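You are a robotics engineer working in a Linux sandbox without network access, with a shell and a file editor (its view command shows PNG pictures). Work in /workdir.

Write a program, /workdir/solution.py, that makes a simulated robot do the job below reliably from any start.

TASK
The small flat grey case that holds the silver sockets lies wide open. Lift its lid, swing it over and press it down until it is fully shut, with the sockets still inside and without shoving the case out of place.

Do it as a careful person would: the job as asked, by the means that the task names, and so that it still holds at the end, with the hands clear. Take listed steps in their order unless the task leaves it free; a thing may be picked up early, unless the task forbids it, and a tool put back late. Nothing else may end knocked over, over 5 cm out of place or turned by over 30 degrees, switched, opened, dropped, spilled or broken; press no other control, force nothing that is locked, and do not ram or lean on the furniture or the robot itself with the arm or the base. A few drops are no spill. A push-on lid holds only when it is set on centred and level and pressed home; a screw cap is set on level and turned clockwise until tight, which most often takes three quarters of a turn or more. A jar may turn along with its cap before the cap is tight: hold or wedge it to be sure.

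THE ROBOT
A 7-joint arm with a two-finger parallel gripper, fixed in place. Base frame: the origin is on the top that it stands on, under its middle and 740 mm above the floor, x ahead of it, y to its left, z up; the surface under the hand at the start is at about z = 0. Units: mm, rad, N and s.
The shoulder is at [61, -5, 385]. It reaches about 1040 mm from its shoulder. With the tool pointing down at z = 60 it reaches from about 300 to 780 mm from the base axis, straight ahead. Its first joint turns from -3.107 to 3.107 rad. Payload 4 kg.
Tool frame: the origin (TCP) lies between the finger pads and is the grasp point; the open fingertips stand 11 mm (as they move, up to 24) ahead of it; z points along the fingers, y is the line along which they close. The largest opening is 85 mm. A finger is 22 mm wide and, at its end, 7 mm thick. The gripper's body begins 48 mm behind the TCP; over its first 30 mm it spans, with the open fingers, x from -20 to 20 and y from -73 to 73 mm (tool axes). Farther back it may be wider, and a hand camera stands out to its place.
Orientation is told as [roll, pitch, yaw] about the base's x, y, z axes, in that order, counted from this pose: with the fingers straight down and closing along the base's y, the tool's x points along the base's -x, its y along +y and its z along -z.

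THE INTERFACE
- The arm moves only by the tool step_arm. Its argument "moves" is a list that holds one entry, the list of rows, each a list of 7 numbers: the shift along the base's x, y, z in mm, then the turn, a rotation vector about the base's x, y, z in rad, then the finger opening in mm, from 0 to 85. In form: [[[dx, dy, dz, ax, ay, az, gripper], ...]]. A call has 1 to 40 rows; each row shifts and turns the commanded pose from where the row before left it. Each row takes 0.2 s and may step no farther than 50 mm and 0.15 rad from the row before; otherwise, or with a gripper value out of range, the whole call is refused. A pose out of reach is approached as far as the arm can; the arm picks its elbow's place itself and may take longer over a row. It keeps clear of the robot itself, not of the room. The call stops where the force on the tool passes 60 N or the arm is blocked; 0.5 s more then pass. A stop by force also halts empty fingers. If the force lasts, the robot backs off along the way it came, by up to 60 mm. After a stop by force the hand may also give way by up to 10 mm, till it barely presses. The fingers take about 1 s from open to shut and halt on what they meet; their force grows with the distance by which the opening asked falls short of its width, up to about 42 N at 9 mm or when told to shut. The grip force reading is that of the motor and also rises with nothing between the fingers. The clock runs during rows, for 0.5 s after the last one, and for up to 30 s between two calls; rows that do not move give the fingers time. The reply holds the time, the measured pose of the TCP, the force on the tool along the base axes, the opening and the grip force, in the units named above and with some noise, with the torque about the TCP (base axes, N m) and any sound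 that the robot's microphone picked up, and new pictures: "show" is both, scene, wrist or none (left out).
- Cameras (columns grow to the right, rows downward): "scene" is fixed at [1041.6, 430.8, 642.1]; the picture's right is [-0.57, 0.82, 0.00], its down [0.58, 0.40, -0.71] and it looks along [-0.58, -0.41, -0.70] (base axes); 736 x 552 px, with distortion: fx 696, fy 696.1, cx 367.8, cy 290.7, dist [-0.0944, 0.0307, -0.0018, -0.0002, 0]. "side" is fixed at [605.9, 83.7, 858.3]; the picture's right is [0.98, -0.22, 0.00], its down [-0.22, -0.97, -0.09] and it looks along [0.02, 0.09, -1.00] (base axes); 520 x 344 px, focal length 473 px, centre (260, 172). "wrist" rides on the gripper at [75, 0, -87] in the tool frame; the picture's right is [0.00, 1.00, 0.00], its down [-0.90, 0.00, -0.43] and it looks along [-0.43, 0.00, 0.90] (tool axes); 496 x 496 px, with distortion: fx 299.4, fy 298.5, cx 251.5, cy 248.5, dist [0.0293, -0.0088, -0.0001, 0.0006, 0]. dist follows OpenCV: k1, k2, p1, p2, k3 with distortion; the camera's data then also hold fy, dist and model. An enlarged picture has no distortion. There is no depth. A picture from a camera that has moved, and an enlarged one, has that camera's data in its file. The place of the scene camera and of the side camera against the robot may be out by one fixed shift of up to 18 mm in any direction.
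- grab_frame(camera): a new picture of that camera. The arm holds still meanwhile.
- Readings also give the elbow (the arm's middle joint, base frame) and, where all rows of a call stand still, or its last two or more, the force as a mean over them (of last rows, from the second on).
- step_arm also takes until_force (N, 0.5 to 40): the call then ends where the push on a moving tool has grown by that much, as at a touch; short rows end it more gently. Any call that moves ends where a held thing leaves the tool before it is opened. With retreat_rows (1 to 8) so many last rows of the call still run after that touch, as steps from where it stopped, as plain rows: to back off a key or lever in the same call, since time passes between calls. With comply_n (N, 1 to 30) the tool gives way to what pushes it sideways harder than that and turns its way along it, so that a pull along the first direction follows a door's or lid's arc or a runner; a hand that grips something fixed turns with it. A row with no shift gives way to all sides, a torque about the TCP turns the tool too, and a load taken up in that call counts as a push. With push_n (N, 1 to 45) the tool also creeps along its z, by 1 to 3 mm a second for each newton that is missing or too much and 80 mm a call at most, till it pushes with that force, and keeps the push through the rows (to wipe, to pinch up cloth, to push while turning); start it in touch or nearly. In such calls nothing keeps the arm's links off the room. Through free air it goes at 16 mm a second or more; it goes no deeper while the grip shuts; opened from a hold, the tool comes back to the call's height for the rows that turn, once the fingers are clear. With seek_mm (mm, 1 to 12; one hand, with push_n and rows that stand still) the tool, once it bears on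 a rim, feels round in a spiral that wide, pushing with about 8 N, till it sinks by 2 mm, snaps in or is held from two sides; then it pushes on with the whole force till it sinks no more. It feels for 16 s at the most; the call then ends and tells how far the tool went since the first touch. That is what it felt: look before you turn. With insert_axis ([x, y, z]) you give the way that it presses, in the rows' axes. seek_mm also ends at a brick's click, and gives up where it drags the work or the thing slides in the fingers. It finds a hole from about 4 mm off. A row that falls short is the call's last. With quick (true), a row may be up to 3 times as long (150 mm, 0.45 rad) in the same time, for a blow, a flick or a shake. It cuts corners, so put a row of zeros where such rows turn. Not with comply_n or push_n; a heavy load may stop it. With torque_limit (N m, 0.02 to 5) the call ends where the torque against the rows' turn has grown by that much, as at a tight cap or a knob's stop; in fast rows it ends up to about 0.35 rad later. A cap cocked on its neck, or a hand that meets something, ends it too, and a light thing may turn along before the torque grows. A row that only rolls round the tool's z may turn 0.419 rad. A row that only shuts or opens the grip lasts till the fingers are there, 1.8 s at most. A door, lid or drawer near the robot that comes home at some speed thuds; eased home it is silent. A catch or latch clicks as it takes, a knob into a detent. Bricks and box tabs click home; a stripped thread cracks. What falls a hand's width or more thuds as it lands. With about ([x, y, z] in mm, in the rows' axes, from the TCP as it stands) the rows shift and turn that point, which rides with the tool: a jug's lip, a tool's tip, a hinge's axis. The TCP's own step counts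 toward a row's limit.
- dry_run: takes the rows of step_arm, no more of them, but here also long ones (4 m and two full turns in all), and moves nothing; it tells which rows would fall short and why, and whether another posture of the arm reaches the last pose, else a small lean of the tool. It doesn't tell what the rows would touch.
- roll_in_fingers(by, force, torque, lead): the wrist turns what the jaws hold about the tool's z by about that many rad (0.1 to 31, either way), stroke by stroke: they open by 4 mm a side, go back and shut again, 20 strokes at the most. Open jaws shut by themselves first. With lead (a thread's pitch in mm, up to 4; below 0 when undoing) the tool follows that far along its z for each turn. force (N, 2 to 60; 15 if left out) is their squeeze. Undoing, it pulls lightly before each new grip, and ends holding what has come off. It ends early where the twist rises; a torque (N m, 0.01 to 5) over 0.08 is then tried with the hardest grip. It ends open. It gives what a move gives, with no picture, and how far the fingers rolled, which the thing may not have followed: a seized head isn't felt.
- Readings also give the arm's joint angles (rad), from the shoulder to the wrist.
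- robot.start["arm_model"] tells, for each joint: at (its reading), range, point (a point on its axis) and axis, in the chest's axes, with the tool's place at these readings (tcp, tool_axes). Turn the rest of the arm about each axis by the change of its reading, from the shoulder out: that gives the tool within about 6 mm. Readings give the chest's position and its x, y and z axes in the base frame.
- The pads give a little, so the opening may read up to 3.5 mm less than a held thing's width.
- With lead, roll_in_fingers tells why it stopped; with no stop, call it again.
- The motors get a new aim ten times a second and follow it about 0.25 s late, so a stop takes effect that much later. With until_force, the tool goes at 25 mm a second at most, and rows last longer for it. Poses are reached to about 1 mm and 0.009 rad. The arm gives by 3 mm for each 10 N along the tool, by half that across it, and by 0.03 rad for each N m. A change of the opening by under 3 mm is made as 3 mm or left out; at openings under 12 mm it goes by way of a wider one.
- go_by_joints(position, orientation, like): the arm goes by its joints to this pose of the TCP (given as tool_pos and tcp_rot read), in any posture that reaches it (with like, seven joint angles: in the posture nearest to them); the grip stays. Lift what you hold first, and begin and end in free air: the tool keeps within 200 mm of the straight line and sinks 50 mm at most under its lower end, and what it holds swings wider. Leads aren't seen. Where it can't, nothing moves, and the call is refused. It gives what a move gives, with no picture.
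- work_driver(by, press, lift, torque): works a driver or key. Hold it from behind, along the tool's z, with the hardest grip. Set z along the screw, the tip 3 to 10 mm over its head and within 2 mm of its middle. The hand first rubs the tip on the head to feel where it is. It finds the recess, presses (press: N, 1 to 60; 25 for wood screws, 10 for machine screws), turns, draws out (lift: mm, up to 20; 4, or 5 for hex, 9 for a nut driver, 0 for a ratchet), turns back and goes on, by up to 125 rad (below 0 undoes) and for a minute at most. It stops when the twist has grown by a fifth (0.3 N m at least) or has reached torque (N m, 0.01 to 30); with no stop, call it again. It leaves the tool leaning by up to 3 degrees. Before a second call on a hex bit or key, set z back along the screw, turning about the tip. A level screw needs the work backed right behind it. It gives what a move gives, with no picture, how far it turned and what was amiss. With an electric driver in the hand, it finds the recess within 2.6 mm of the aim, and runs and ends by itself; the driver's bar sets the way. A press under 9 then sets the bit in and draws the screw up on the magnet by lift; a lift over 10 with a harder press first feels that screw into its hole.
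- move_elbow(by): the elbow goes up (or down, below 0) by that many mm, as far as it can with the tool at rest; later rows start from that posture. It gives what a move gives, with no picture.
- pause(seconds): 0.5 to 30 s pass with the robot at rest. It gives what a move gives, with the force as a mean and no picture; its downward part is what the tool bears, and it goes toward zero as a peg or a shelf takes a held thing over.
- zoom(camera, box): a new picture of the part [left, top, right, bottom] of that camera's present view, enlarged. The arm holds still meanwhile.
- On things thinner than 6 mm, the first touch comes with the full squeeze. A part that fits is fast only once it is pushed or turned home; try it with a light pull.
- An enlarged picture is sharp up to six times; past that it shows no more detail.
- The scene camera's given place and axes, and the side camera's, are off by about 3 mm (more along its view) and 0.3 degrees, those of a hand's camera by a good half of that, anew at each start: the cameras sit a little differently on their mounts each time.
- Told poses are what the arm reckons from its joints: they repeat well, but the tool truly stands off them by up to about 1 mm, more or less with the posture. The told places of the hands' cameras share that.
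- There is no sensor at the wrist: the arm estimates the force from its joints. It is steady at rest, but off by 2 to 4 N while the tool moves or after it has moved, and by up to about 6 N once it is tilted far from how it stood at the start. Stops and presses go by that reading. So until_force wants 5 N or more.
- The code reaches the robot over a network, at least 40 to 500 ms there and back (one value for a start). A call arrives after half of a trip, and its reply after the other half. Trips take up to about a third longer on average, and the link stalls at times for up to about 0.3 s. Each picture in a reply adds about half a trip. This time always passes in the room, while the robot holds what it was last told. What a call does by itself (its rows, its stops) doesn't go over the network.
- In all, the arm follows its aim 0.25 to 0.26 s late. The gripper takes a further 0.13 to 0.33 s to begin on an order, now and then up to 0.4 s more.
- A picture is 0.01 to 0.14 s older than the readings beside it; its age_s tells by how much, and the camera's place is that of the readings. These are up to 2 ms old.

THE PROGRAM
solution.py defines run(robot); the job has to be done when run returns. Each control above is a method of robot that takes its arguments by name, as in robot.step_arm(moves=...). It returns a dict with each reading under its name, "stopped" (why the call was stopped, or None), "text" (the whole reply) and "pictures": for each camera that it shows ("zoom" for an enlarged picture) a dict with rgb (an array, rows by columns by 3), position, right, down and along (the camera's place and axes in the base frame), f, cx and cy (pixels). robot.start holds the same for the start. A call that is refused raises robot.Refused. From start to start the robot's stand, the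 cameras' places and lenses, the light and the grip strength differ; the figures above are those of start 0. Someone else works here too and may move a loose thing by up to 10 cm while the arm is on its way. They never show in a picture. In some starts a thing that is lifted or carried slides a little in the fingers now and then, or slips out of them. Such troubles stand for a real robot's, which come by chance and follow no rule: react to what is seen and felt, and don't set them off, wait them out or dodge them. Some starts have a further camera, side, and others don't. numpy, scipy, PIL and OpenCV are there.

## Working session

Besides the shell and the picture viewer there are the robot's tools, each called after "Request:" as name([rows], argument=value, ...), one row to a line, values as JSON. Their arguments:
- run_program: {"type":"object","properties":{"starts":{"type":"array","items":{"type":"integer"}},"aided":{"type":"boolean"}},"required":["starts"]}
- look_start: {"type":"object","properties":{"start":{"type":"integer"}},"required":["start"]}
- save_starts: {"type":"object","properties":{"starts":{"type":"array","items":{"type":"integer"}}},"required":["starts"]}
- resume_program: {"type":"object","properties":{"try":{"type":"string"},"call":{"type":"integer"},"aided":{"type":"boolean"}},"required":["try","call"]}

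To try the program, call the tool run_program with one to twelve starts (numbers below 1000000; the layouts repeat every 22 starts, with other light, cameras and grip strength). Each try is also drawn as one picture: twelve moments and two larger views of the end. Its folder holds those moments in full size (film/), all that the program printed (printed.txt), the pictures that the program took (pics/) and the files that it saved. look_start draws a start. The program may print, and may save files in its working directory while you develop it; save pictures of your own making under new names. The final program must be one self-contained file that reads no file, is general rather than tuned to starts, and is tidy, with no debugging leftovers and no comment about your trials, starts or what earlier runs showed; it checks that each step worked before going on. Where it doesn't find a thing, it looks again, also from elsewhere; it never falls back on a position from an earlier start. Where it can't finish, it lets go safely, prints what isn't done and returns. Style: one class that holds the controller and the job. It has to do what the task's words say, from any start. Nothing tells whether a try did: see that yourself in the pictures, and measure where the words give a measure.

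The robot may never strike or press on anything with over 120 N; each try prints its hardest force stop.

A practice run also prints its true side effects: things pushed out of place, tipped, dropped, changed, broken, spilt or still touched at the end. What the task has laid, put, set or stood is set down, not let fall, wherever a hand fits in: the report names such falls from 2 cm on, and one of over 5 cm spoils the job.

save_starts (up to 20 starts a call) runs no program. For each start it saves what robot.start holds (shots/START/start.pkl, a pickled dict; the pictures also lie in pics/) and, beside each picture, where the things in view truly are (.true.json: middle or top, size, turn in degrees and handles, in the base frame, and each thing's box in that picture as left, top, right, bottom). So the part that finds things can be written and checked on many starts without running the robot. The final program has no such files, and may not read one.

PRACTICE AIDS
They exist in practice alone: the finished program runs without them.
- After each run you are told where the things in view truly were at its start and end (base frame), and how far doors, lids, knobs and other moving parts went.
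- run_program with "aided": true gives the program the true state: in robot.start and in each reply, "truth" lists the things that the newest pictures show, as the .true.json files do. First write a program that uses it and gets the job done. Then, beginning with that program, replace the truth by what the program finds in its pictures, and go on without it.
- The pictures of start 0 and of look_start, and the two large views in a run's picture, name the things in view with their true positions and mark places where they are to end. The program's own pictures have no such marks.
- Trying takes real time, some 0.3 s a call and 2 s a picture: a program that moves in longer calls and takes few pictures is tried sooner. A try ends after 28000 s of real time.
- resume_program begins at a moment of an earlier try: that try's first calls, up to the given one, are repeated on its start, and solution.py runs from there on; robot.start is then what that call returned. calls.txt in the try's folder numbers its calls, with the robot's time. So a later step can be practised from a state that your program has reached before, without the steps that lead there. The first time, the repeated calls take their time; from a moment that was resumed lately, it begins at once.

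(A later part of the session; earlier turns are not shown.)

Request:
run_program(starts=[101,102,103,104,105,106,107,108,109,110,111,112], aided=false)

```text
start 101: the program ran to its end; ended at 67 s after 23 calls; force stops 0; side effects: none; picture: runs/013_start101/film.png
truly, at the start (base frame, mm): socket case lid middle [616.0, 159.0, 12.0], turned to 165.0 degrees (shut 0.0, open 165.0); socket case catch middle [577.0, 150.0, 37.0], turned to -0.0 degrees (shut 0.0, open 25.0); 8 mm socket middle [683.0, 130.0, 11.0], turned -90.0 degrees; 10 mm socket middle [714.0, 130.0, 11.0], turned 90.0 degrees; 11 mm socket middle [683.0, 154.0, 11.0], turned -90.0 degrees; 12 mm socket middle [714.0, 154.0, 11.0], turned 90.0 degrees; socket case middle [700.0, 170.0, 6.0], turned 90.0 degrees; 13 mm socket middle [683.0, 178.0, 11.0], turned -90.0 degrees; 14 mm socket middle [714.0, 178.0, 12.0], turned 90.0 degrees
truly, at the end (base frame, mm): socket case lid middle [700.0, 159.0, 22.0], turned to -0.0 degrees (shut 0.0, open 165.0); 8 mm socket middle [685.0, 131.0, 11.0], turned -90.0 degrees; 11 mm socket middle [685.0, 155.0, 11.0], turned -90.0 degrees; 13 mm socket middle [685.0, 181.0, 12.0], turned -90.0 degrees; 10 mm socket middle [716.0, 130.0, 11.0], turned 90.0 degrees; socket case middle [702.0, 170.0, 6.0], turned 90.0 degrees; 12 mm socket middle [716.0, 155.0, 11.0], turned 90.0 degrees; 14 mm socket middle [716.0, 179.0, 12.0], turned 90.0 degrees; socket case catch middle [744.0, 150.0, 9.0], turned to -0.0 degrees (shut 0.0, open 25.0); 3 mm hex key middle [759.0, 267.0, 17.0], turned 16.0 degrees; 2.5 mm hex key middle [765.0, 267.0, 17.0], turned 16.0 degrees; 6 mm hex key middle [750.0, 278.0, 12.0], turned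 16.0 degrees; 2.2 mm hex key middle [769.0, 267.0, 17.0], turned 16.0 degrees; 2 mm hex key middle [772.0, 267.0, 17.0], turned 16.0 degrees; 5 mm hex key middle [759.0, 278.0, 12.0], turned 16.0 degrees; 1.5 mm hex key middle [776.0, 268.0, 17.0], turned 16.0 degrees
truly, parts that move: socket case lid turns from 0 (shut) to 165 (open) degrees: 165 at the start, -0 to 165 on the way, -0 at the end; socket case catch turns from 0 (shut) to 25 (open) degrees: -0 at the start, -0 to -0 on the way, -0 at the end
The lid stays down, at 0.4 degrees.
Done: the socket case is shut and the hand is clear.

start 102: the program ran to its end; ended at 62 s after 23 calls; force stops 0; side effects: none; picture: runs/013_start102/film.png
truly, at the start (base frame, mm): socket case lid middle [666.0, 159.0, 12.0], turned to 165.0 degrees (shut 0.0, open 165.0); multimeter dial middle [340.0, 286.0, 39.0], turned to -60.0 degrees (shut -60.0, open 60.0); multimeter middle [340.0, 300.0, 17.0], turned 0.0 degrees; 10 A cartridge fuse middle [430.0, 430.0, 5.0], turned 22.0 degrees; 16 A cartridge fuse middle [420.0, 490.0, 5.0], turned -9.0 degrees; old nail middle [166.0, 409.0, 34.0], turned -5.0 degrees; nine-volt battery middle [200.0, 300.0, 24.0], turned 14.0 degrees; slotted screw middle [302.0, 627.0, 41.0], turned 9.0 degrees; junction box cover middle [260.0, 620.0, 41.0], turned 9.0 degrees; nine-volt battery middle [150.0, 310.0, 24.0], turned -21.0 degrees; slotted screw middle [218.0, 613.0, 41.0], turned 9.0 degrees; junction box middle [260.0, 620.0, 20.0], turned 9.0 degrees; pine batten middle [50.0, 430.0, 15.0], turned -5.0 degrees; mending plate middle [-30.0, 437.0, 31.0], turned -5.0 degrees; socket case catch middle [627.0, 150.0, 37.0], turned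 to -0.0 degrees (shut 0.0, open 25.0)
truly, at the end (base frame, mm): socket case lid middle [751.0, 159.0, 22.0], turned to -0.0 degrees (shut 0.0, open 165.0); 8 mm socket middle [736.0, 131.0, 11.0], turned -90.0 degrees; 11 mm socket middle [736.0, 155.0, 11.0], turned -90.0 degrees; 13 mm socket middle [736.0, 181.0, 12.0], turned -90.0 degrees; 10 mm socket middle [767.0, 130.0, 11.0], turned 90.0 degrees; socket case middle [753.0, 170.0, 6.0], turned 90.0 degrees; 12 mm socket middle [767.0, 154.0, 11.0], turned 90.0 degrees; 14 mm socket middle [767.0, 178.0, 12.0], turned 90.0 degrees; socket case catch middle [795.0, 150.0, 9.0], turned to -0.0 degrees (shut 0.0, open 25.0); 3 mm hex key middle [809.0, 267.0, 17.0], turned 16.0 degrees; 2.5 mm hex key middle [815.0, 267.0, 17.0], turned 16.0 degrees; 6 mm hex key middle [800.0, 278.0, 12.0], turned 16.0 degrees; 2.2 mm hex key middle [819.0, 267.0, 17.0], turned 16.0 degrees; 2 mm hex key middle [822.0, 267.0, 17.0], turned 16.0 degrees; 5 mm hex key middle [809.0, 278.0, 12.0], turned 16.0 degrees; 1.5 mm hex key middle [826.0, 268.0, 17.0], turned 16.0 degrees
truly, parts that move: socket case lid turns from 0 (shut) to 165 (open) degrees: 165 at the start, -0 to 165 on the way, -0 at the end; multimeter dial turns from -60 (shut) to 60 (open) degrees: -60 at the start, -60 to -60 on the way, -60 at the end; socket case catch turns from 0 (shut) to 25 (open) degrees: -0 at the start, -0 to -0 on the way, -0 at the end
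The lid stays down, at 0.1 degrees.
Done: the socket case is shut and the hand is clear.

start 103: the program ran to its end; ended at 67 s after 23 calls; force stops 0; side effects: none; picture: runs/013_start103/film.png
truly, at the start (base frame, mm): socket case lid middle [716.0, 159.0, 12.0], turned to 165.0 degrees (shut 0.0, open 165.0); socket case catch middle [677.0, 150.0, 37.0], turned to -0.0 degrees (shut 0.0, open 25.0)
truly, at the end (base frame, mm): socket case lid middle [800.0, 159.0, 22.0], turned to -0.0 degrees (shut 0.0, open 165.0); 8 mm socket middle [785.0, 131.0, 11.0], turned -90.0 degrees; 11 mm socket middle [785.0, 155.0, 11.0], turned -90.0 degrees; 13 mm socket middle [785.0, 181.0, 12.0], turned -90.0 degrees; 10 mm socket middle [816.0, 130.0, 11.0], turned 90.0 degrees; socket case middle [802.0, 170.0, 6.0], turned 90.0 degrees; 12 mm socket middle [816.0, 154.0, 11.0], turned 90.0 degrees; 14 mm socket middle [816.0, 181.0, 12.0], turned 90.0 degrees; socket case catch middle [844.0, 150.0, 9.0], turned to -0.0 degrees (shut 0.0, open 25.0); 3 mm hex key middle [859.0, 267.0, 17.0], turned 16.0 degrees; 2.5 mm hex key middle [865.0, 267.0, 17.0], turned 16.0 degrees; 6 mm hex key middle [850.0, 278.0, 12.0], turned 16.0 degrees; 2.2 mm hex key middle [869.0, 267.0, 17.0], turned 16.0 degrees; 2 mm hex key middle [872.0, 267.0, 17.0], turned 16.0 degrees; 5 mm hex key middle [859.0, 278.0, 12.0], turned 16.0 degrees; 1.5 mm hex key middle [876.0, 268.0, 17.0], turned 16.0 degrees
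truly, parts that move: socket case lid turns from 0 (shut) to 165 (open) degrees: 165 at the start, -0 to 165 on the way, -0 at the end; socket case catch turns from 0 (shut) to 25 (open) degrees: -0 at the start, -0 to -0 on the way, -0 at the end
The lid stays down, at 0.5 degrees.
Done: the socket case is shut and the hand is clear.

start 104: the program ran to its end; ended at 69 s after 23 calls; force stops 0; side effects: none; picture: runs/013_start104/film.png
truly, at the start (base frame, mm): socket case lid middle [616.0, 159.0, 12.0], turned to 165.0 degrees (shut 0.0, open 165.0); socket case catch middle [577.0, 150.0, 37.0], turned to -0.0 degrees (shut 0.0, open 25.0); 8 mm socket middle [683.0, 130.0, 11.0], turned -90.0 degrees; 10 mm socket middle [714.0, 130.0, 11.0], turned 90.0 degrees; 11 mm socket middle [683.0, 154.0, 11.0], turned -90.0 degrees; 12 mm socket middle [714.0, 154.0, 11.0], turned 90.0 degrees; 13 mm socket middle [683.0, 178.0, 11.0], turned -90.0 degrees; socket case middle [700.0, 170.0, 6.0], turned 90.0 degrees; 14 mm socket middle [714.0, 178.0, 12.0], turned 90.0 degrees; 3 mm hex key middle [759.0, 267.0, 17.0], turned 16.0 degrees
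truly, at the end (base frame, mm): socket case lid middle [701.0, 160.0, 22.0], turned to -0.0 degrees (shut 0.0, open 165.0); 8 mm socket middle [686.0, 131.0, 11.0], turned -91.0 degrees; 11 mm socket middle [686.0, 155.0, 11.0], turned -91.0 degrees; 13 mm socket middle [686.0, 181.0, 12.0], turned -91.0 degrees; 10 mm socket middle [717.0, 131.0, 11.0], turned 89.0 degrees; socket case middle [703.0, 171.0, 6.0], turned 89.0 degrees; 12 mm socket middle [717.0, 155.0, 11.0], turned 89.0 degrees; 14 mm socket middle [717.0, 182.0, 12.0], turned 89.0 degrees; socket case catch middle [745.0, 150.0, 9.0], turned to -0.0 degrees (shut 0.0, open 25.0); 3 mm hex key middle [759.0, 267.0, 17.0], turned 16.0 degrees; 2.5 mm hex key middle [765.0, 267.0, 17.0], turned 16.0 degrees; 6 mm hex key middle [750.0, 278.0, 12.0], turned 16.0 degrees; 2.2 mm hex key middle [769.0, 267.0, 17.0], turned 16.0 degrees; 2 mm hex key middle [772.0, 267.0, 17.0], turned 16.0 degrees; 5 mm hex key middle [759.0, 278.0, 12.0], turned 16.0 degrees; 1.5 mm hex key middle [776.0, 268.0, 17.0], turned 16.0 degrees
truly, parts that move: socket case lid turns from 0 (shut) to 165 (open) degrees: 165 at the start, -0 to 165 on the way, -0 at the end; socket case catch turns from 0 (shut) to 25 (open) degrees: -0 at the start, -0 to -0 on the way, -0 at the end
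The lid stays down, at 0.2 degrees.
Done: the socket case is shut and the hand is clear.

start 105: the program ran to its end; ended at 68 s after 23 calls; force stops 0; side effects: none; picture: runs/013_start105/film.png
truly, at the start (base frame, mm): socket case lid middle [666.0, 159.0, 12.0], turned to 165.0 degrees (shut 0.0, open 165.0); socket case catch middle [627.0, 150.0, 37.0], turned to -0.0 degrees (shut 0.0, open 25.0); 8 mm socket middle [733.0, 130.0, 11.0], turned -90.0 degrees; 11 mm socket middle [733.0, 154.0, 11.0], turned -90.0 degrees; 10 mm socket middle [764.0, 130.0, 11.0], turned 90.0 degrees; 13 mm socket middle [733.0, 178.0, 11.0], turned -90.0 degrees; socket case middle [750.0, 170.0, 6.0], turned 90.0 degrees; 12 mm socket middle [764.0, 154.0, 11.0], turned 90.0 degrees; 14 mm socket middle [764.0, 178.0, 12.0], turned 90.0 degrees; multimeter dial middle [340.0, 286.0, 39.0], turned to -60.0 degrees (shut -60.0, open 60.0)
truly, at the end (base frame, mm): socket case lid middle [750.0, 159.0, 22.0], turned to -0.0 degrees (shut 0.0, open 165.0); 8 mm socket middle [735.0, 130.0, 11.0], turned -90.0 degrees; 11 mm socket middle [735.0, 154.0, 11.0], turned -90.0 degrees; 13 mm socket middle [735.0, 181.0, 12.0], turned -90.0 degrees; 10 mm socket middle [766.0, 130.0, 11.0], turned 90.0 degrees; socket case middle [752.0, 170.0, 6.0], turned 90.0 degrees; 12 mm socket middle [766.0, 154.0, 11.0], turned 90.0 degrees; 14 mm socket middle [766.0, 178.0, 12.0], turned 90.0 degrees; 3 mm hex key middle [809.0, 267.0, 17.0], turned 16.0 degrees; 2.5 mm hex key middle [815.0, 267.0, 17.0], turned 16.0 degrees; 6 mm hex key middle [800.0, 278.0, 12.0], turned 16.0 degrees; 2.2 mm hex key middle [819.0, 267.0, 17.0], turned 16.0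 degrees; 2 mm hex key middle [822.0, 267.0, 17.0], turned 16.0 degrees; 5 mm hex key middle [809.0, 278.0, 12.0], turned 16.0 degrees; 1.5 mm hex key middle [826.0, 268.0, 17.0], turned 16.0 degrees; hex key holder middle [803.0, 280.0, 9.0], turned 16.0 degrees
truly, parts that move: socket case lid turns from 0 (shut) to 165 (open) degrees: 165 at the start, -0 to 165 on the way, -0 at the end; socket case catch turns from 0 (shut) to 25 (open) degrees: -0 at the start, -0 to -0 on the way, -0 at the end; multimeter dial turns from -60 (shut) to 60 (open) degrees: -60 at the start, -60 to -60 on the way, -60 at the end
The lid stays down, at 0.1 degrees.
Done: the socket case is shut and the hand is clear.

start 106: the program ran to its end; ended at 67 s after 23 calls; force stops 0; side effects: none; picture: runs/013_start106/film.png
truly, at the start (base frame, mm): socket case lid middle [666.0, 159.0, 12.0], turned to 165.0 degrees (shut 0.0, open 165.0); multimeter dial middle [340.0, 286.0, 39.0], turned to -60.0 degrees (shut -60.0, open 60.0); multimeter middle [340.0, 300.0, 17.0], turned 0.0 degrees; 10 A cartridge fuse middle [430.0, 430.0, 5.0], turned 22.0 degrees; 16 A cartridge fuse middle [420.0, 490.0, 5.0], turned -9.0 degrees; nine-volt battery middle [200.0, 300.0, 24.0], turned 14.0 degrees; socket case catch middle [627.0, 150.0, 37.0], turned to -0.0 degrees (shut 0.0, open 25.0); nine-volt battery middle [150.0, 310.0, 24.0], turned -21.0 degrees; junction box cover middle [260.0, 620.0, 41.0], turned 9.0 degrees; junction box middle [260.0, 620.0, 20.0], turned 9.0 degrees; 13 mm socket middle [733.0, 178.0, 11.0], turned -90.0 degrees
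truly, at the end (base frame, mm): socket case lid middle [750.0, 159.0, 22.0], turned to -0.0 degrees (shut 0.0, open 165.0); 8 mm socket middle [735.0, 131.0, 11.0], turned -90.0 degrees; 11 mm socket middle [735.0, 155.0, 11.0], turned -90.0 degrees; 13 mm socket middle [735.0, 181.0, 12.0], turned -90.0 degrees; 10 mm socket middle [766.0, 131.0, 11.0], turned 90.0 degrees; 12 mm socket middle [766.0, 155.0, 11.0], turned 90.0 degrees; socket case middle [752.0, 170.0, 6.0], turned 90.0 degrees; 14 mm socket middle [766.0, 181.0, 12.0], turned 90.0 degrees; socket case catch middle [794.0, 150.0, 9.0], turned to -0.0 degrees (shut 0.0, open 25.0); 3 mm hex key middle [809.0, 267.0, 17.0], turned 16.0 degrees; 2.5 mm hex key middle [815.0, 267.0, 17.0], turned 16.0 degrees; 2.2 mm hex key middle [819.0, 267.0, 17.0], turned 16.0 degrees; 6 mm hex key middle [800.0, 278.0, 12.0], turned 16.0 degrees; 2 mm hex key middle [822.0, 267.0, 17.0], turned 16.0 degrees; 5 mm hex key middle [809.0, 278.0, 12.0], turned 16.0 degrees; 1.5 mm hex key middle [826.0, 268.0, 17.0], turned 16.0 degrees
truly, parts that move: socket case lid turns from 0 (shut) to 165 (open) degrees: 165 at the start, -0 to 165 on the way, -0 at the end; multimeter dial turns from -60 (shut) to 60 (open) degrees: -60 at the start, -60 to -60 on the way, -60 at the end; socket case catch turns from 0 (shut) to 25 (open) degrees: -0 at the start, -0 to -0 on the way, -0 at the end
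The lid stays down, at 0.2 degrees.
Done: the socket case is shut and the hand is clear.

start 107: the program ran to its end; ended at 68 s after 23 calls; force stops 0; side effects: none; picture: runs/013_start107/film.png
truly, at the start (base frame, mm): socket case lid middle [666.0, 159.0, 12.0], turned to 165.0 degrees (shut 0.0, open 165.0); multimeter dial middle [340.0, 286.0, 39.0], turned to -60.0 degrees (shut -60.0, open 60.0); multimeter middle [340.0, 300.0, 17.0], turned 0.0 degrees; 10 A cartridge fuse middle [430.0, 430.0, 5.0], turned 22.0 degrees; 16 A cartridge fuse middle [420.0, 490.0, 5.0], turned -9.0 degrees; old nail middle [166.0, 409.0, 34.0], turned -5.0 degrees; nine-volt battery middle [200.0, 300.0, 24.0], turned 14.0 degrees; slotted screw middle [302.0, 627.0, 41.0], turned 9.0 degrees; junction box cover middle [260.0, 620.0, 41.0], turned 9.0 degrees; nine-volt battery middle [150.0, 310.0, 24.0], turned -21.0 degrees; slotted screw middle [218.0, 613.0, 41.0], turned 9.0 degrees; junction box middle [260.0, 620.0, 20.0], turned 9.0 degrees; pine batten middle [50.0, 430.0, 15.0], turned -5.0 degrees; socket case catch middle [627.0, 150.0, 37.0], turned to -0.0 degrees (shut 0.0, open 25.0)
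truly, at the end (base frame, mm): socket case lid middle [750.0, 159.0, 22.0], turned to -0.0 degrees (shut 0.0, open 165.0); 8 mm socket middle [735.0, 131.0, 11.0], turned -90.0 degrees; 11 mm socket middle [735.0, 155.0, 11.0], turned -90.0 degrees; 13 mm socket middle [735.0, 181.0, 12.0], turned -90.0 degrees; 10 mm socket middle [766.0, 131.0, 11.0], turned 90.0 degrees; 12 mm socket middle [766.0, 155.0, 11.0], turned 90.0 degrees; socket case middle [752.0, 171.0, 6.0], turned 90.0 degrees; 14 mm socket middle [766.0, 181.0, 12.0], turned 90.0 degrees; socket case catch middle [794.0, 150.0, 9.0], turned to -0.0 degrees (shut 0.0, open 25.0); 3 mm hex key middle [809.0, 267.0, 17.0], turned 16.0 degrees; 2.5 mm hex key middle [815.0, 267.0, 17.0], turned 16.0 degrees; 2.2 mm hex key middle [819.0, 267.0, 17.0], turned 16.0 degrees; 6 mm hex key middle [800.0, 278.0, 12.0], turned 16.0 degrees; 2 mm hex key middle [822.0, 267.0, 17.0], turned 16.0 degrees; 5 mm hex key middle [809.0, 278.0, 12.0], turned 16.0 degrees; 1.5 mm hex key middle [826.0, 268.0, 17.0], turned 16.0 degrees
truly, parts that move: socket case lid turns from 0 (shut) to 165 (open) degrees: 165 at the start, -0 to 165 on the way, -0 at the end; multimeter dial turns from -60 (shut) to 60 (open) degrees: -60 at the start, -60 to -60 on the way, -60 at the end; socket case catch turns from 0 (shut) to 25 (open) degrees: -0 at the start, -0 to -0 on the way, -0 at the end
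The lid stays down, at 0.0 degrees.
Done: the socket case is shut and the hand is clear.

start 108: the program ran to its end; ended at 69 s after 23 calls; force stops 0; side effects: none; picture: runs/013_start108/film.png
truly, at the start (base frame, mm): socket case lid middle [666.0, 159.0, 12.0], turned to 165.0 degrees (shut 0.0, open 165.0); socket case catch middle [627.0, 150.0, 37.0], turned to -0.0 degrees (shut 0.0, open 25.0); 8 mm socket middle [733.0, 130.0, 11.0], turned -90.0 degrees; 11 mm socket middle [733.0, 154.0, 11.0], turned -90.0 degrees; 10 mm socket middle [764.0, 130.0, 11.0], turned 90.0 degrees; 13 mm socket middle [733.0, 178.0, 11.0], turned -90.0 degrees; 12 mm socket middle [764.0, 154.0, 11.0], turned 90.0 degrees; socket case middle [750.0, 170.0, 6.0], turned 90.0 degrees; 14 mm socket middle [764.0, 178.0, 12.0], turned 90.0 degrees
truly, at the end (base frame, mm): socket case lid middle [750.0, 159.0, 22.0], turned to -0.0 degrees (shut 0.0, open 165.0); 8 mm socket middle [735.0, 130.0, 11.0], turned -90.0 degrees; 11 mm socket middle [735.0, 154.0, 11.0], turned -90.0 degrees; 13 mm socket middle [735.0, 180.0, 12.0], turned -90.0 degrees; 10 mm socket middle [766.0, 130.0, 11.0], turned 90.0 degrees; socket case middle [752.0, 170.0, 6.0], turned 90.0 degrees; 12 mm socket middle [766.0, 154.0, 11.0], turned 90.0 degrees; 14 mm socket middle [766.0, 181.0, 12.0], turned 90.0 degrees; 3 mm hex key middle [809.0, 267.0, 17.0], turned 16.0 degrees; 2.5 mm hex key middle [815.0, 267.0, 17.0], turned 16.0 degrees; 6 mm hex key middle [800.0, 278.0, 12.0], turned 16.0 degrees; 2.2 mm hex key middle [819.0, 267.0, 17.0], turned 16.0 degrees; 2 mm hex key middle [822.0, 267.0, 17.0], turned 16.0 degrees; 5 mm hex key middle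 [809.0, 278.0, 12.0], turned 16.0 degrees; 1.5 mm hex key middle [826.0, 268.0, 17.0], turned 16.0 degrees; hex key holder middle [803.0, 280.0, 9.0], turned 16.0 degrees
truly, parts that move: socket case lid turns from 0 (shut) to 165 (open) degrees: 165 at the start, -0 to 165 on the way, -0 at the end; socket case catch turns from 0 (shut) to 25 (open) degrees: -0 at the start, -0 to -0 on the way, -0 at the end
The lid stays down, at 0.1 degrees.
Done: the socket case is shut and the hand is clear.

start 109: the program ran to its end; ended at 59 s after 23 calls; force stops 0; side effects: none; picture: runs/013_start109/film.png
truly, at the start (base frame, mm): socket case lid middle [666.0, 159.0, 12.0], turned to 165.0 degrees (shut 0.0, open 165.0); multimeter dial middle [340.0, 286.0, 39.0], turned to -60.0 degrees (shut -60.0, open 60.0); multimeter middle [340.0, 300.0, 17.0], turned 0.0 degrees; 10 A cartridge fuse middle [430.0, 430.0, 5.0], turned 22.0 degrees; 16 A cartridge fuse middle [420.0, 490.0, 5.0], turned -9.0 degrees; nine-volt battery middle [200.0, 300.0, 24.0], turned 14.0 degrees; socket case catch middle [627.0, 150.0, 37.0], turned to -0.0 degrees (shut 0.0, open 25.0); nine-volt battery middle [150.0, 310.0, 24.0], turned -21.0 degrees; junction box cover middle [260.0, 620.0, 41.0], turned 9.0 degrees; junction box middle [260.0, 620.0, 20.0], turned 9.0 degrees
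truly, at the end (base frame, mm): socket case lid middle [750.0, 159.0, 22.0], turned to -0.0 degrees (shut 0.0, open 165.0); 8 mm socket middle [735.0, 131.0, 11.0], turned -90.0 degrees; 11 mm socket middle [735.0, 155.0, 11.0], turned -90.0 degrees; 13 mm socket middle [735.0, 181.0, 12.0], turned -90.0 degrees; 10 mm socket middle [766.0, 130.0, 11.0], turned 90.0 degrees; socket case middle [752.0, 170.0, 6.0], turned 90.0 degrees; 12 mm socket middle [766.0, 155.0, 11.0], turned 90.0 degrees; 14 mm socket middle [766.0, 181.0, 12.0], turned 90.0 degrees; socket case catch middle [794.0, 150.0, 9.0], turned to -0.0 degrees (shut 0.0, open 25.0); 3 mm hex key middle [809.0, 267.0, 17.0], turned 16.0 degrees; 2.5 mm hex key middle [815.0, 267.0, 17.0], turned 16.0 degrees; 6 mm hex key middle [800.0, 278.0, 12.0], turned 16.0 degrees; 2.2 mm hex key middle [819.0, 267.0, 17.0], turned 16.0 degrees; 2 mm hex key middle [822.0, 267.0, 17.0], turned 16.0 degrees; 5 mm hex key middle [809.0, 278.0, 12.0], turned 16.0 degrees; 1.5 mm hex key middle [826.0, 268.0, 17.0], turned 16.0 degrees
truly, parts that move: socket case lid turns from 0 (shut) to 165 (open) degrees: 165 at the start, -0 to 165 on the way, -0 at the end; multimeter dial turns from -60 (shut) to 60 (open) degrees: -60 at the start, -60 to -60 on the way, -60 at the end; socket case catch turns from 0 (shut) to 25 (open) degrees: -0 at the start, -0 to -0 on the way, -0 at the end
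The lid stays down, at 0.3 degrees.
Done: the socket case is shut and the hand is clear.

start 110: the program ran to its end; ended at 65 s after 23 calls; force stops 0; side effects: none; picture: runs/013_start110/film.png
truly, at the start (base frame, mm): socket case lid middle [716.0, 159.0, 12.0], turned to 165.0 degrees (shut 0.0, open 165.0); socket case catch middle [677.0, 150.0, 37.0], turned to -0.0 degrees (shut 0.0, open 25.0); 8 mm socket middle [783.0, 130.0, 11.0], turned -90.0 degrees; 11 mm socket middle [783.0, 154.0, 11.0], turned -90.0 degrees; multimeter dial middle [390.0, 286.0, 39.0], turned to -60.0 degrees (shut -60.0, open 60.0); 13 mm socket middle [783.0, 178.0, 11.0], turned -90.0 degrees; 10 mm socket middle [814.0, 130.0, 11.0], turned 90.0 degrees; socket case middle [800.0, 170.0, 6.0], turned 90.0 degrees; 12 mm socket middle [814.0, 154.0, 11.0], turned 90.0 degrees; 14 mm socket middle [814.0, 178.0, 12.0], turned 90.0 degrees
truly, at the end (base frame, mm): socket case lid middle [801.0, 159.0, 22.0], turned to -0.0 degrees (shut 0.0, open 165.0); 8 mm socket middle [786.0, 131.0, 11.0], turned -90.0 degrees; 11 mm socket middle [786.0, 155.0, 11.0], turned -90.0 degrees; 13 mm socket middle [787.0, 181.0, 12.0], turned -90.0 degrees; 10 mm socket middle [817.0, 131.0, 11.0], turned 90.0 degrees; 12 mm socket middle [817.0, 155.0, 11.0], turned 90.0 degrees; socket case middle [803.0, 171.0, 6.0], turned 90.0 degrees; 14 mm socket middle [818.0, 182.0, 12.0], turned 90.0 degrees; socket case catch middle [845.0, 150.0, 9.0], turned to -0.0 degrees (shut 0.0, open 25.0); 3 mm hex key middle [859.0, 267.0, 17.0], turned 16.0 degrees; 2.5 mm hex key middle [865.0, 267.0, 17.0], turned 16.0 degrees; 2.2 mm hex key middle [869.0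, 267.0, 17.0], turned 16.0 degrees; 6 mm hex key middle [850.0, 278.0, 12.0], turned 16.0 degrees; 2 mm hex key middle [872.0, 267.0, 17.0], turned 16.0 degrees; 5 mm hex key middle [859.0, 278.0, 12.0], turned 16.0 degrees; 1.5 mm hex key middle [876.0, 268.0, 17.0], turned 16.0 degrees
truly, parts that move: socket case lid turns from 0 (shut) to 165 (open) degrees: 165 at the start, -0 to 165 on the way, -0 at the end; socket case catch turns from 0 (shut) to 25 (open) degrees: -0 at the start, -0 to -0 on the way, -0 at the end; multimeter dial turns from -60 (shut) to 60 (open) degrees: -60 at the start, -60 to -60 on the way, -60 at the end
The lid stays down, at 0.4 degrees.
Done: the socket case is shut and the hand is clear.

start 111: the program ran to its end; ended at 67 s after 23 calls; force stops 0; side effects: none; picture: runs/013_start111/film.png
truly, at the start (base frame, mm): socket case lid middle [616.0, 159.0, 12.0], turned to 165.0 degrees (shut 0.0, open 165.0); socket case catch middle [577.0, 150.0, 37.0], turned to -0.0 degrees (shut 0.0, open 25.0)
truly, at the end (base frame, mm): socket case lid middle [701.0, 159.0, 22.0], turned to -0.0 degrees (shut 0.0, open 165.0); 8 mm socket middle [686.0, 131.0, 11.0], turned -90.0 degrees; 11 mm socket middle [686.0, 155.0, 11.0], turned -90.0 degrees; 13 mm socket middle [686.0, 181.0, 12.0], turned -90.0 degrees; 10 mm socket middle [717.0, 131.0, 11.0], turned 90.0 degrees; socket case middle [703.0, 170.0, 6.0], turned 90.0 degrees; 12 mm socket middle [717.0, 155.0, 11.0], turned 90.0 degrees; 14 mm socket middle [717.0, 181.0, 12.0], turned 90.0 degrees; socket case catch middle [745.0, 150.0, 9.0], turned to -0.0 degrees (shut 0.0, open 25.0); 3 mm hex key middle [759.0, 267.0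, 17.0], turned 16.0 degrees; 2.5 mm hex key middle [765.0, 267.0, 17.0], turned 16.0 degrees; 6 mm hex key middle [750.0, 278.0, 12.0], turned 16.0 degrees; 2.2 mm hex key middle [769.0, 267.0, 17.0], turned 16.0 degrees; 2 mm hex key middle [772.0, 267.0, 17.0], turned 16.0 degrees; 5 mm hex key middle [759.0, 278.0, 12.0], turned 16.0 degrees; 1.5 mm hex key middle [776.0, 268.0, 17.0], turned 16.0 degrees
truly, parts that move: socket case lid turns from 0 (shut) to 165 (open) degrees: 165 at the start, -0 to 165 on the way, -0 at the end; socket case catch turns from 0 (shut) to 25 (open) degrees: -0 at the start, -0 to -0 on the way, -0 at the end
The lid stays down, at 0.1 degrees.
Done: the socket case is shut and the hand is clear.

start 112: the program ran to its end; ended at 61 s after 23 calls; force stops 0; side effects: none; picture: runs/013_start112/film.png
truly, at the start (base frame, mm): socket case lid middle [666.0, 159.0, 12.0], turned to 165.0 degrees (shut 0.0, open 165.0); multimeter dial middle [340.0, 286.0, 39.0], turned to -60.0 degrees (shut -60.0, open 60.0); multimeter middle [340.0, 300.0, 17.0], turned 0.0 degrees; socket case catch middle [627.0, 150.0, 37.0], turned to -0.0 degrees (shut 0.0, open 25.0); nine-volt battery middle [200.0, 300.0, 24.0], turned 14.0 degrees; 10 A cartridge fuse middle [430.0, 430.0, 5.0], turned 22.0 degrees; nine-volt battery middle [150.0, 310.0, 24.0], turned -21.0 degrees; 16 A cartridge fuse middle [420.0, 490.0, 5.0], turned -9.0 degrees
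truly, at the end (base frame, mm): socket case lid middle [750.0, 159.0, 22.0], turned to -0.0 degrees (shut 0.0, open 165.0); 8 mm socket middle [736.0, 131.0, 11.0], turned -90.0 degrees; 11 mm socket middle [736.0, 155.0, 11.0], turned -90.0 degrees; 13 mm socket middle [736.0, 181.0, 12.0], turned -90.0 degrees; 10 mm socket middle [766.0, 131.0, 11.0], turned 90.0 degrees; socket case middle [752.0, 170.0, 6.0], turned 90.0 degrees; 12 mm socket middle [767.0, 155.0, 11.0], turned 90.0 degrees; 14 mm socket middle [767.0, 179.0, 12.0], turned 90.0 degrees; socket case catch middle [794.0, 150.0, 9.0], turned to -0.0 degrees (shut 0.0, open 25.0); 3 mm hex key middle [809.0, 267.0, 17.0], turned 16.0 degrees; 2.5 mm hex key middle [815.0, 267.0, 17.0], turned 16.0 degrees; 6 mm hex key middle [800.0, 278.0, 12.0], turned 16.0 degrees; 2.2 mm hex key middle [819.0, 267.0, 17.0], turned 16.0 degrees; 2 mm hex key middle [822.0, 267.0, 17.0], turned 16.0 degrees; 5 mm hex key middle [809.0, 278.0, 12.0], turned 16.0 degrees; 1.5 mm hex key middle [826.0, 268.0, 17.0], turned 16.0 degrees
truly, parts that move: socket case lid turns from 0 (shut) to 165 (open) degrees: 165 at the start, -0 to 165 on the way, -0 at the end; multimeter dial turns from -60 (shut) to 60 (open) degrees: -60 at the start, -60 to -60 on the way, -60 at the end; socket case catch turns from 0 (shut) to 25 (open) degrees: -0 at the start, -0 to -0 on the way, -0 at the end
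The lid stays down, at 0.2 degrees.
Done: the socket case is shut and the hand is clear.
```

View /workdir/runs/013_start110/film.png

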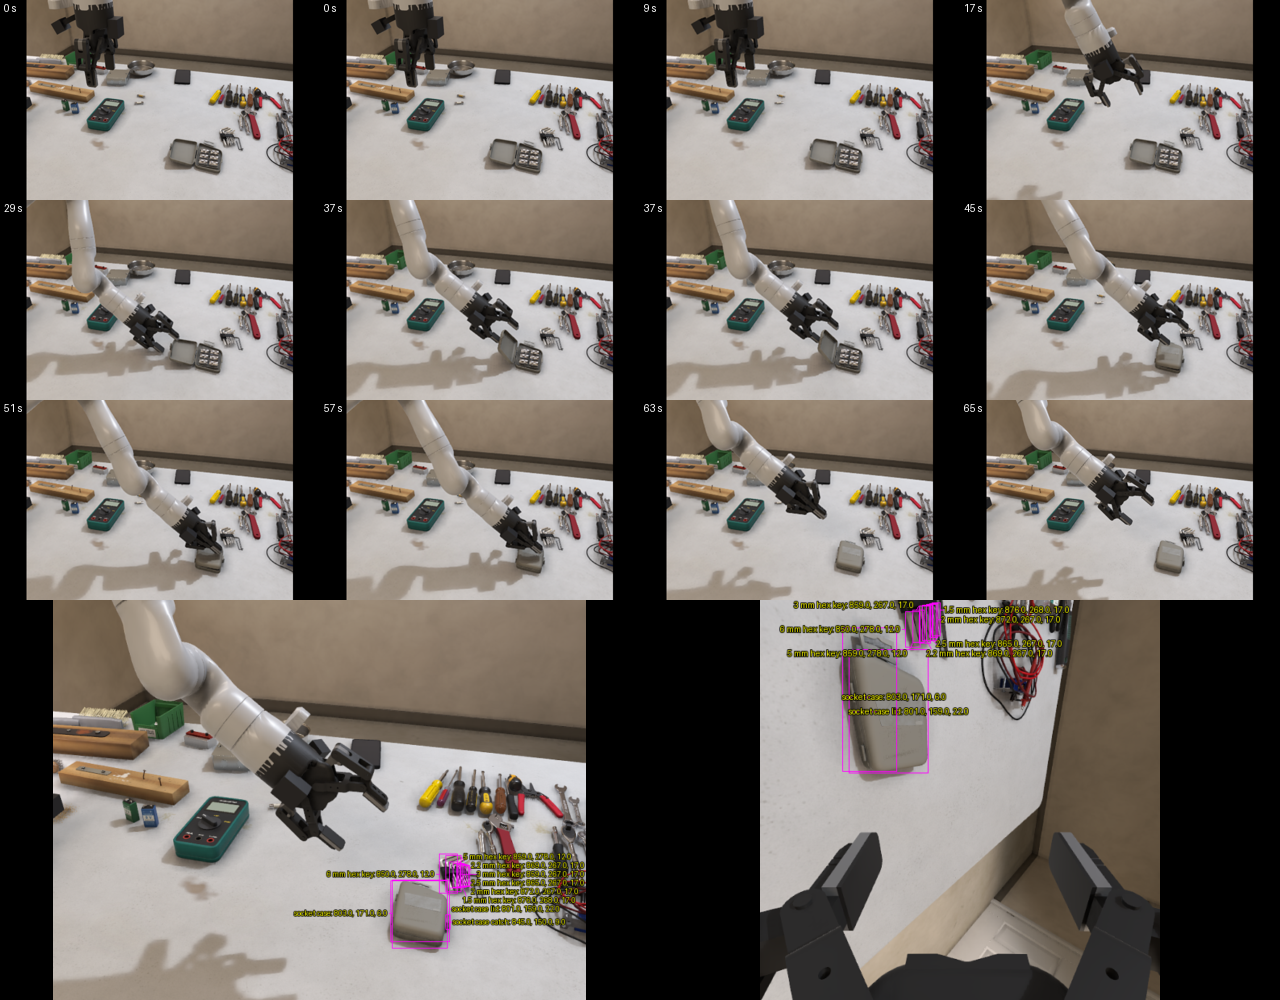

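```bash
cd /workdir && cat runs/013_start110/calls.txt | cut -c1-220; ls runs/013_start110 runs/013_start110/pics runs/013_start110/film; grep -l -i "setback" runs/013_*/printed.txt; python3 -m pyflakes solution.py; cmp final.py solution.py && echo same
```

```text
1 0.2 s grab_frame
2 4.5 s grab_frame
3 9.2 s grab_frame
4 17.0 s go_by_joints
5 17.3 s grab_frame
6 19.1 s dry_run
7 21.2 s step_arm
8 21.5 s grab_frame
9 29.0 s step_arm
10 29.3 s grab_frame
11 36.8 s step_arm
12 37.1 s grab_frame
13 45.0 s step_arm
14 45.3 s dry_run
15 47.0 s step_arm
16 47.3 s grab_frame
17 51.0 s step_arm
18 55.4 s step_arm
19 57.2 s step_arm
20 58.9 s step_arm
21 59.2 s grab_frame
22 62.7 s step_arm
23 64.9 s step_arm
runs/013_start110:
calls.txt
film
film.png
pics
printed.txt
solution.py

runs/013_start110/film:
00_0s.png
01_0s.png
02_9s.png
03_17s.png
04_29s.png
05_37s.png
06_37s.png
07_45s.png
08_51s.png
09_57s.png
10_63s.png
11_65s.png

runs/013_start110/pics:
000_scene.json
000_scene.png
000_side.json
000_side.png
000_wrist.json
000_wrist.png
001_scene.json
001_scene.png
002_wrist.json
002_wrist.png
003_side.json
003_side.png
007_wrist.json
007_wrist.png
010_wrist.json
010_wrist.png
013_wrist.json
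013_wrist.png
016_wrist.json
016_wrist.png
021_wrist.json
021_wrist.png
028_wrist.json
028_wrist.png
same
python3.13: No module named pyflakes
```

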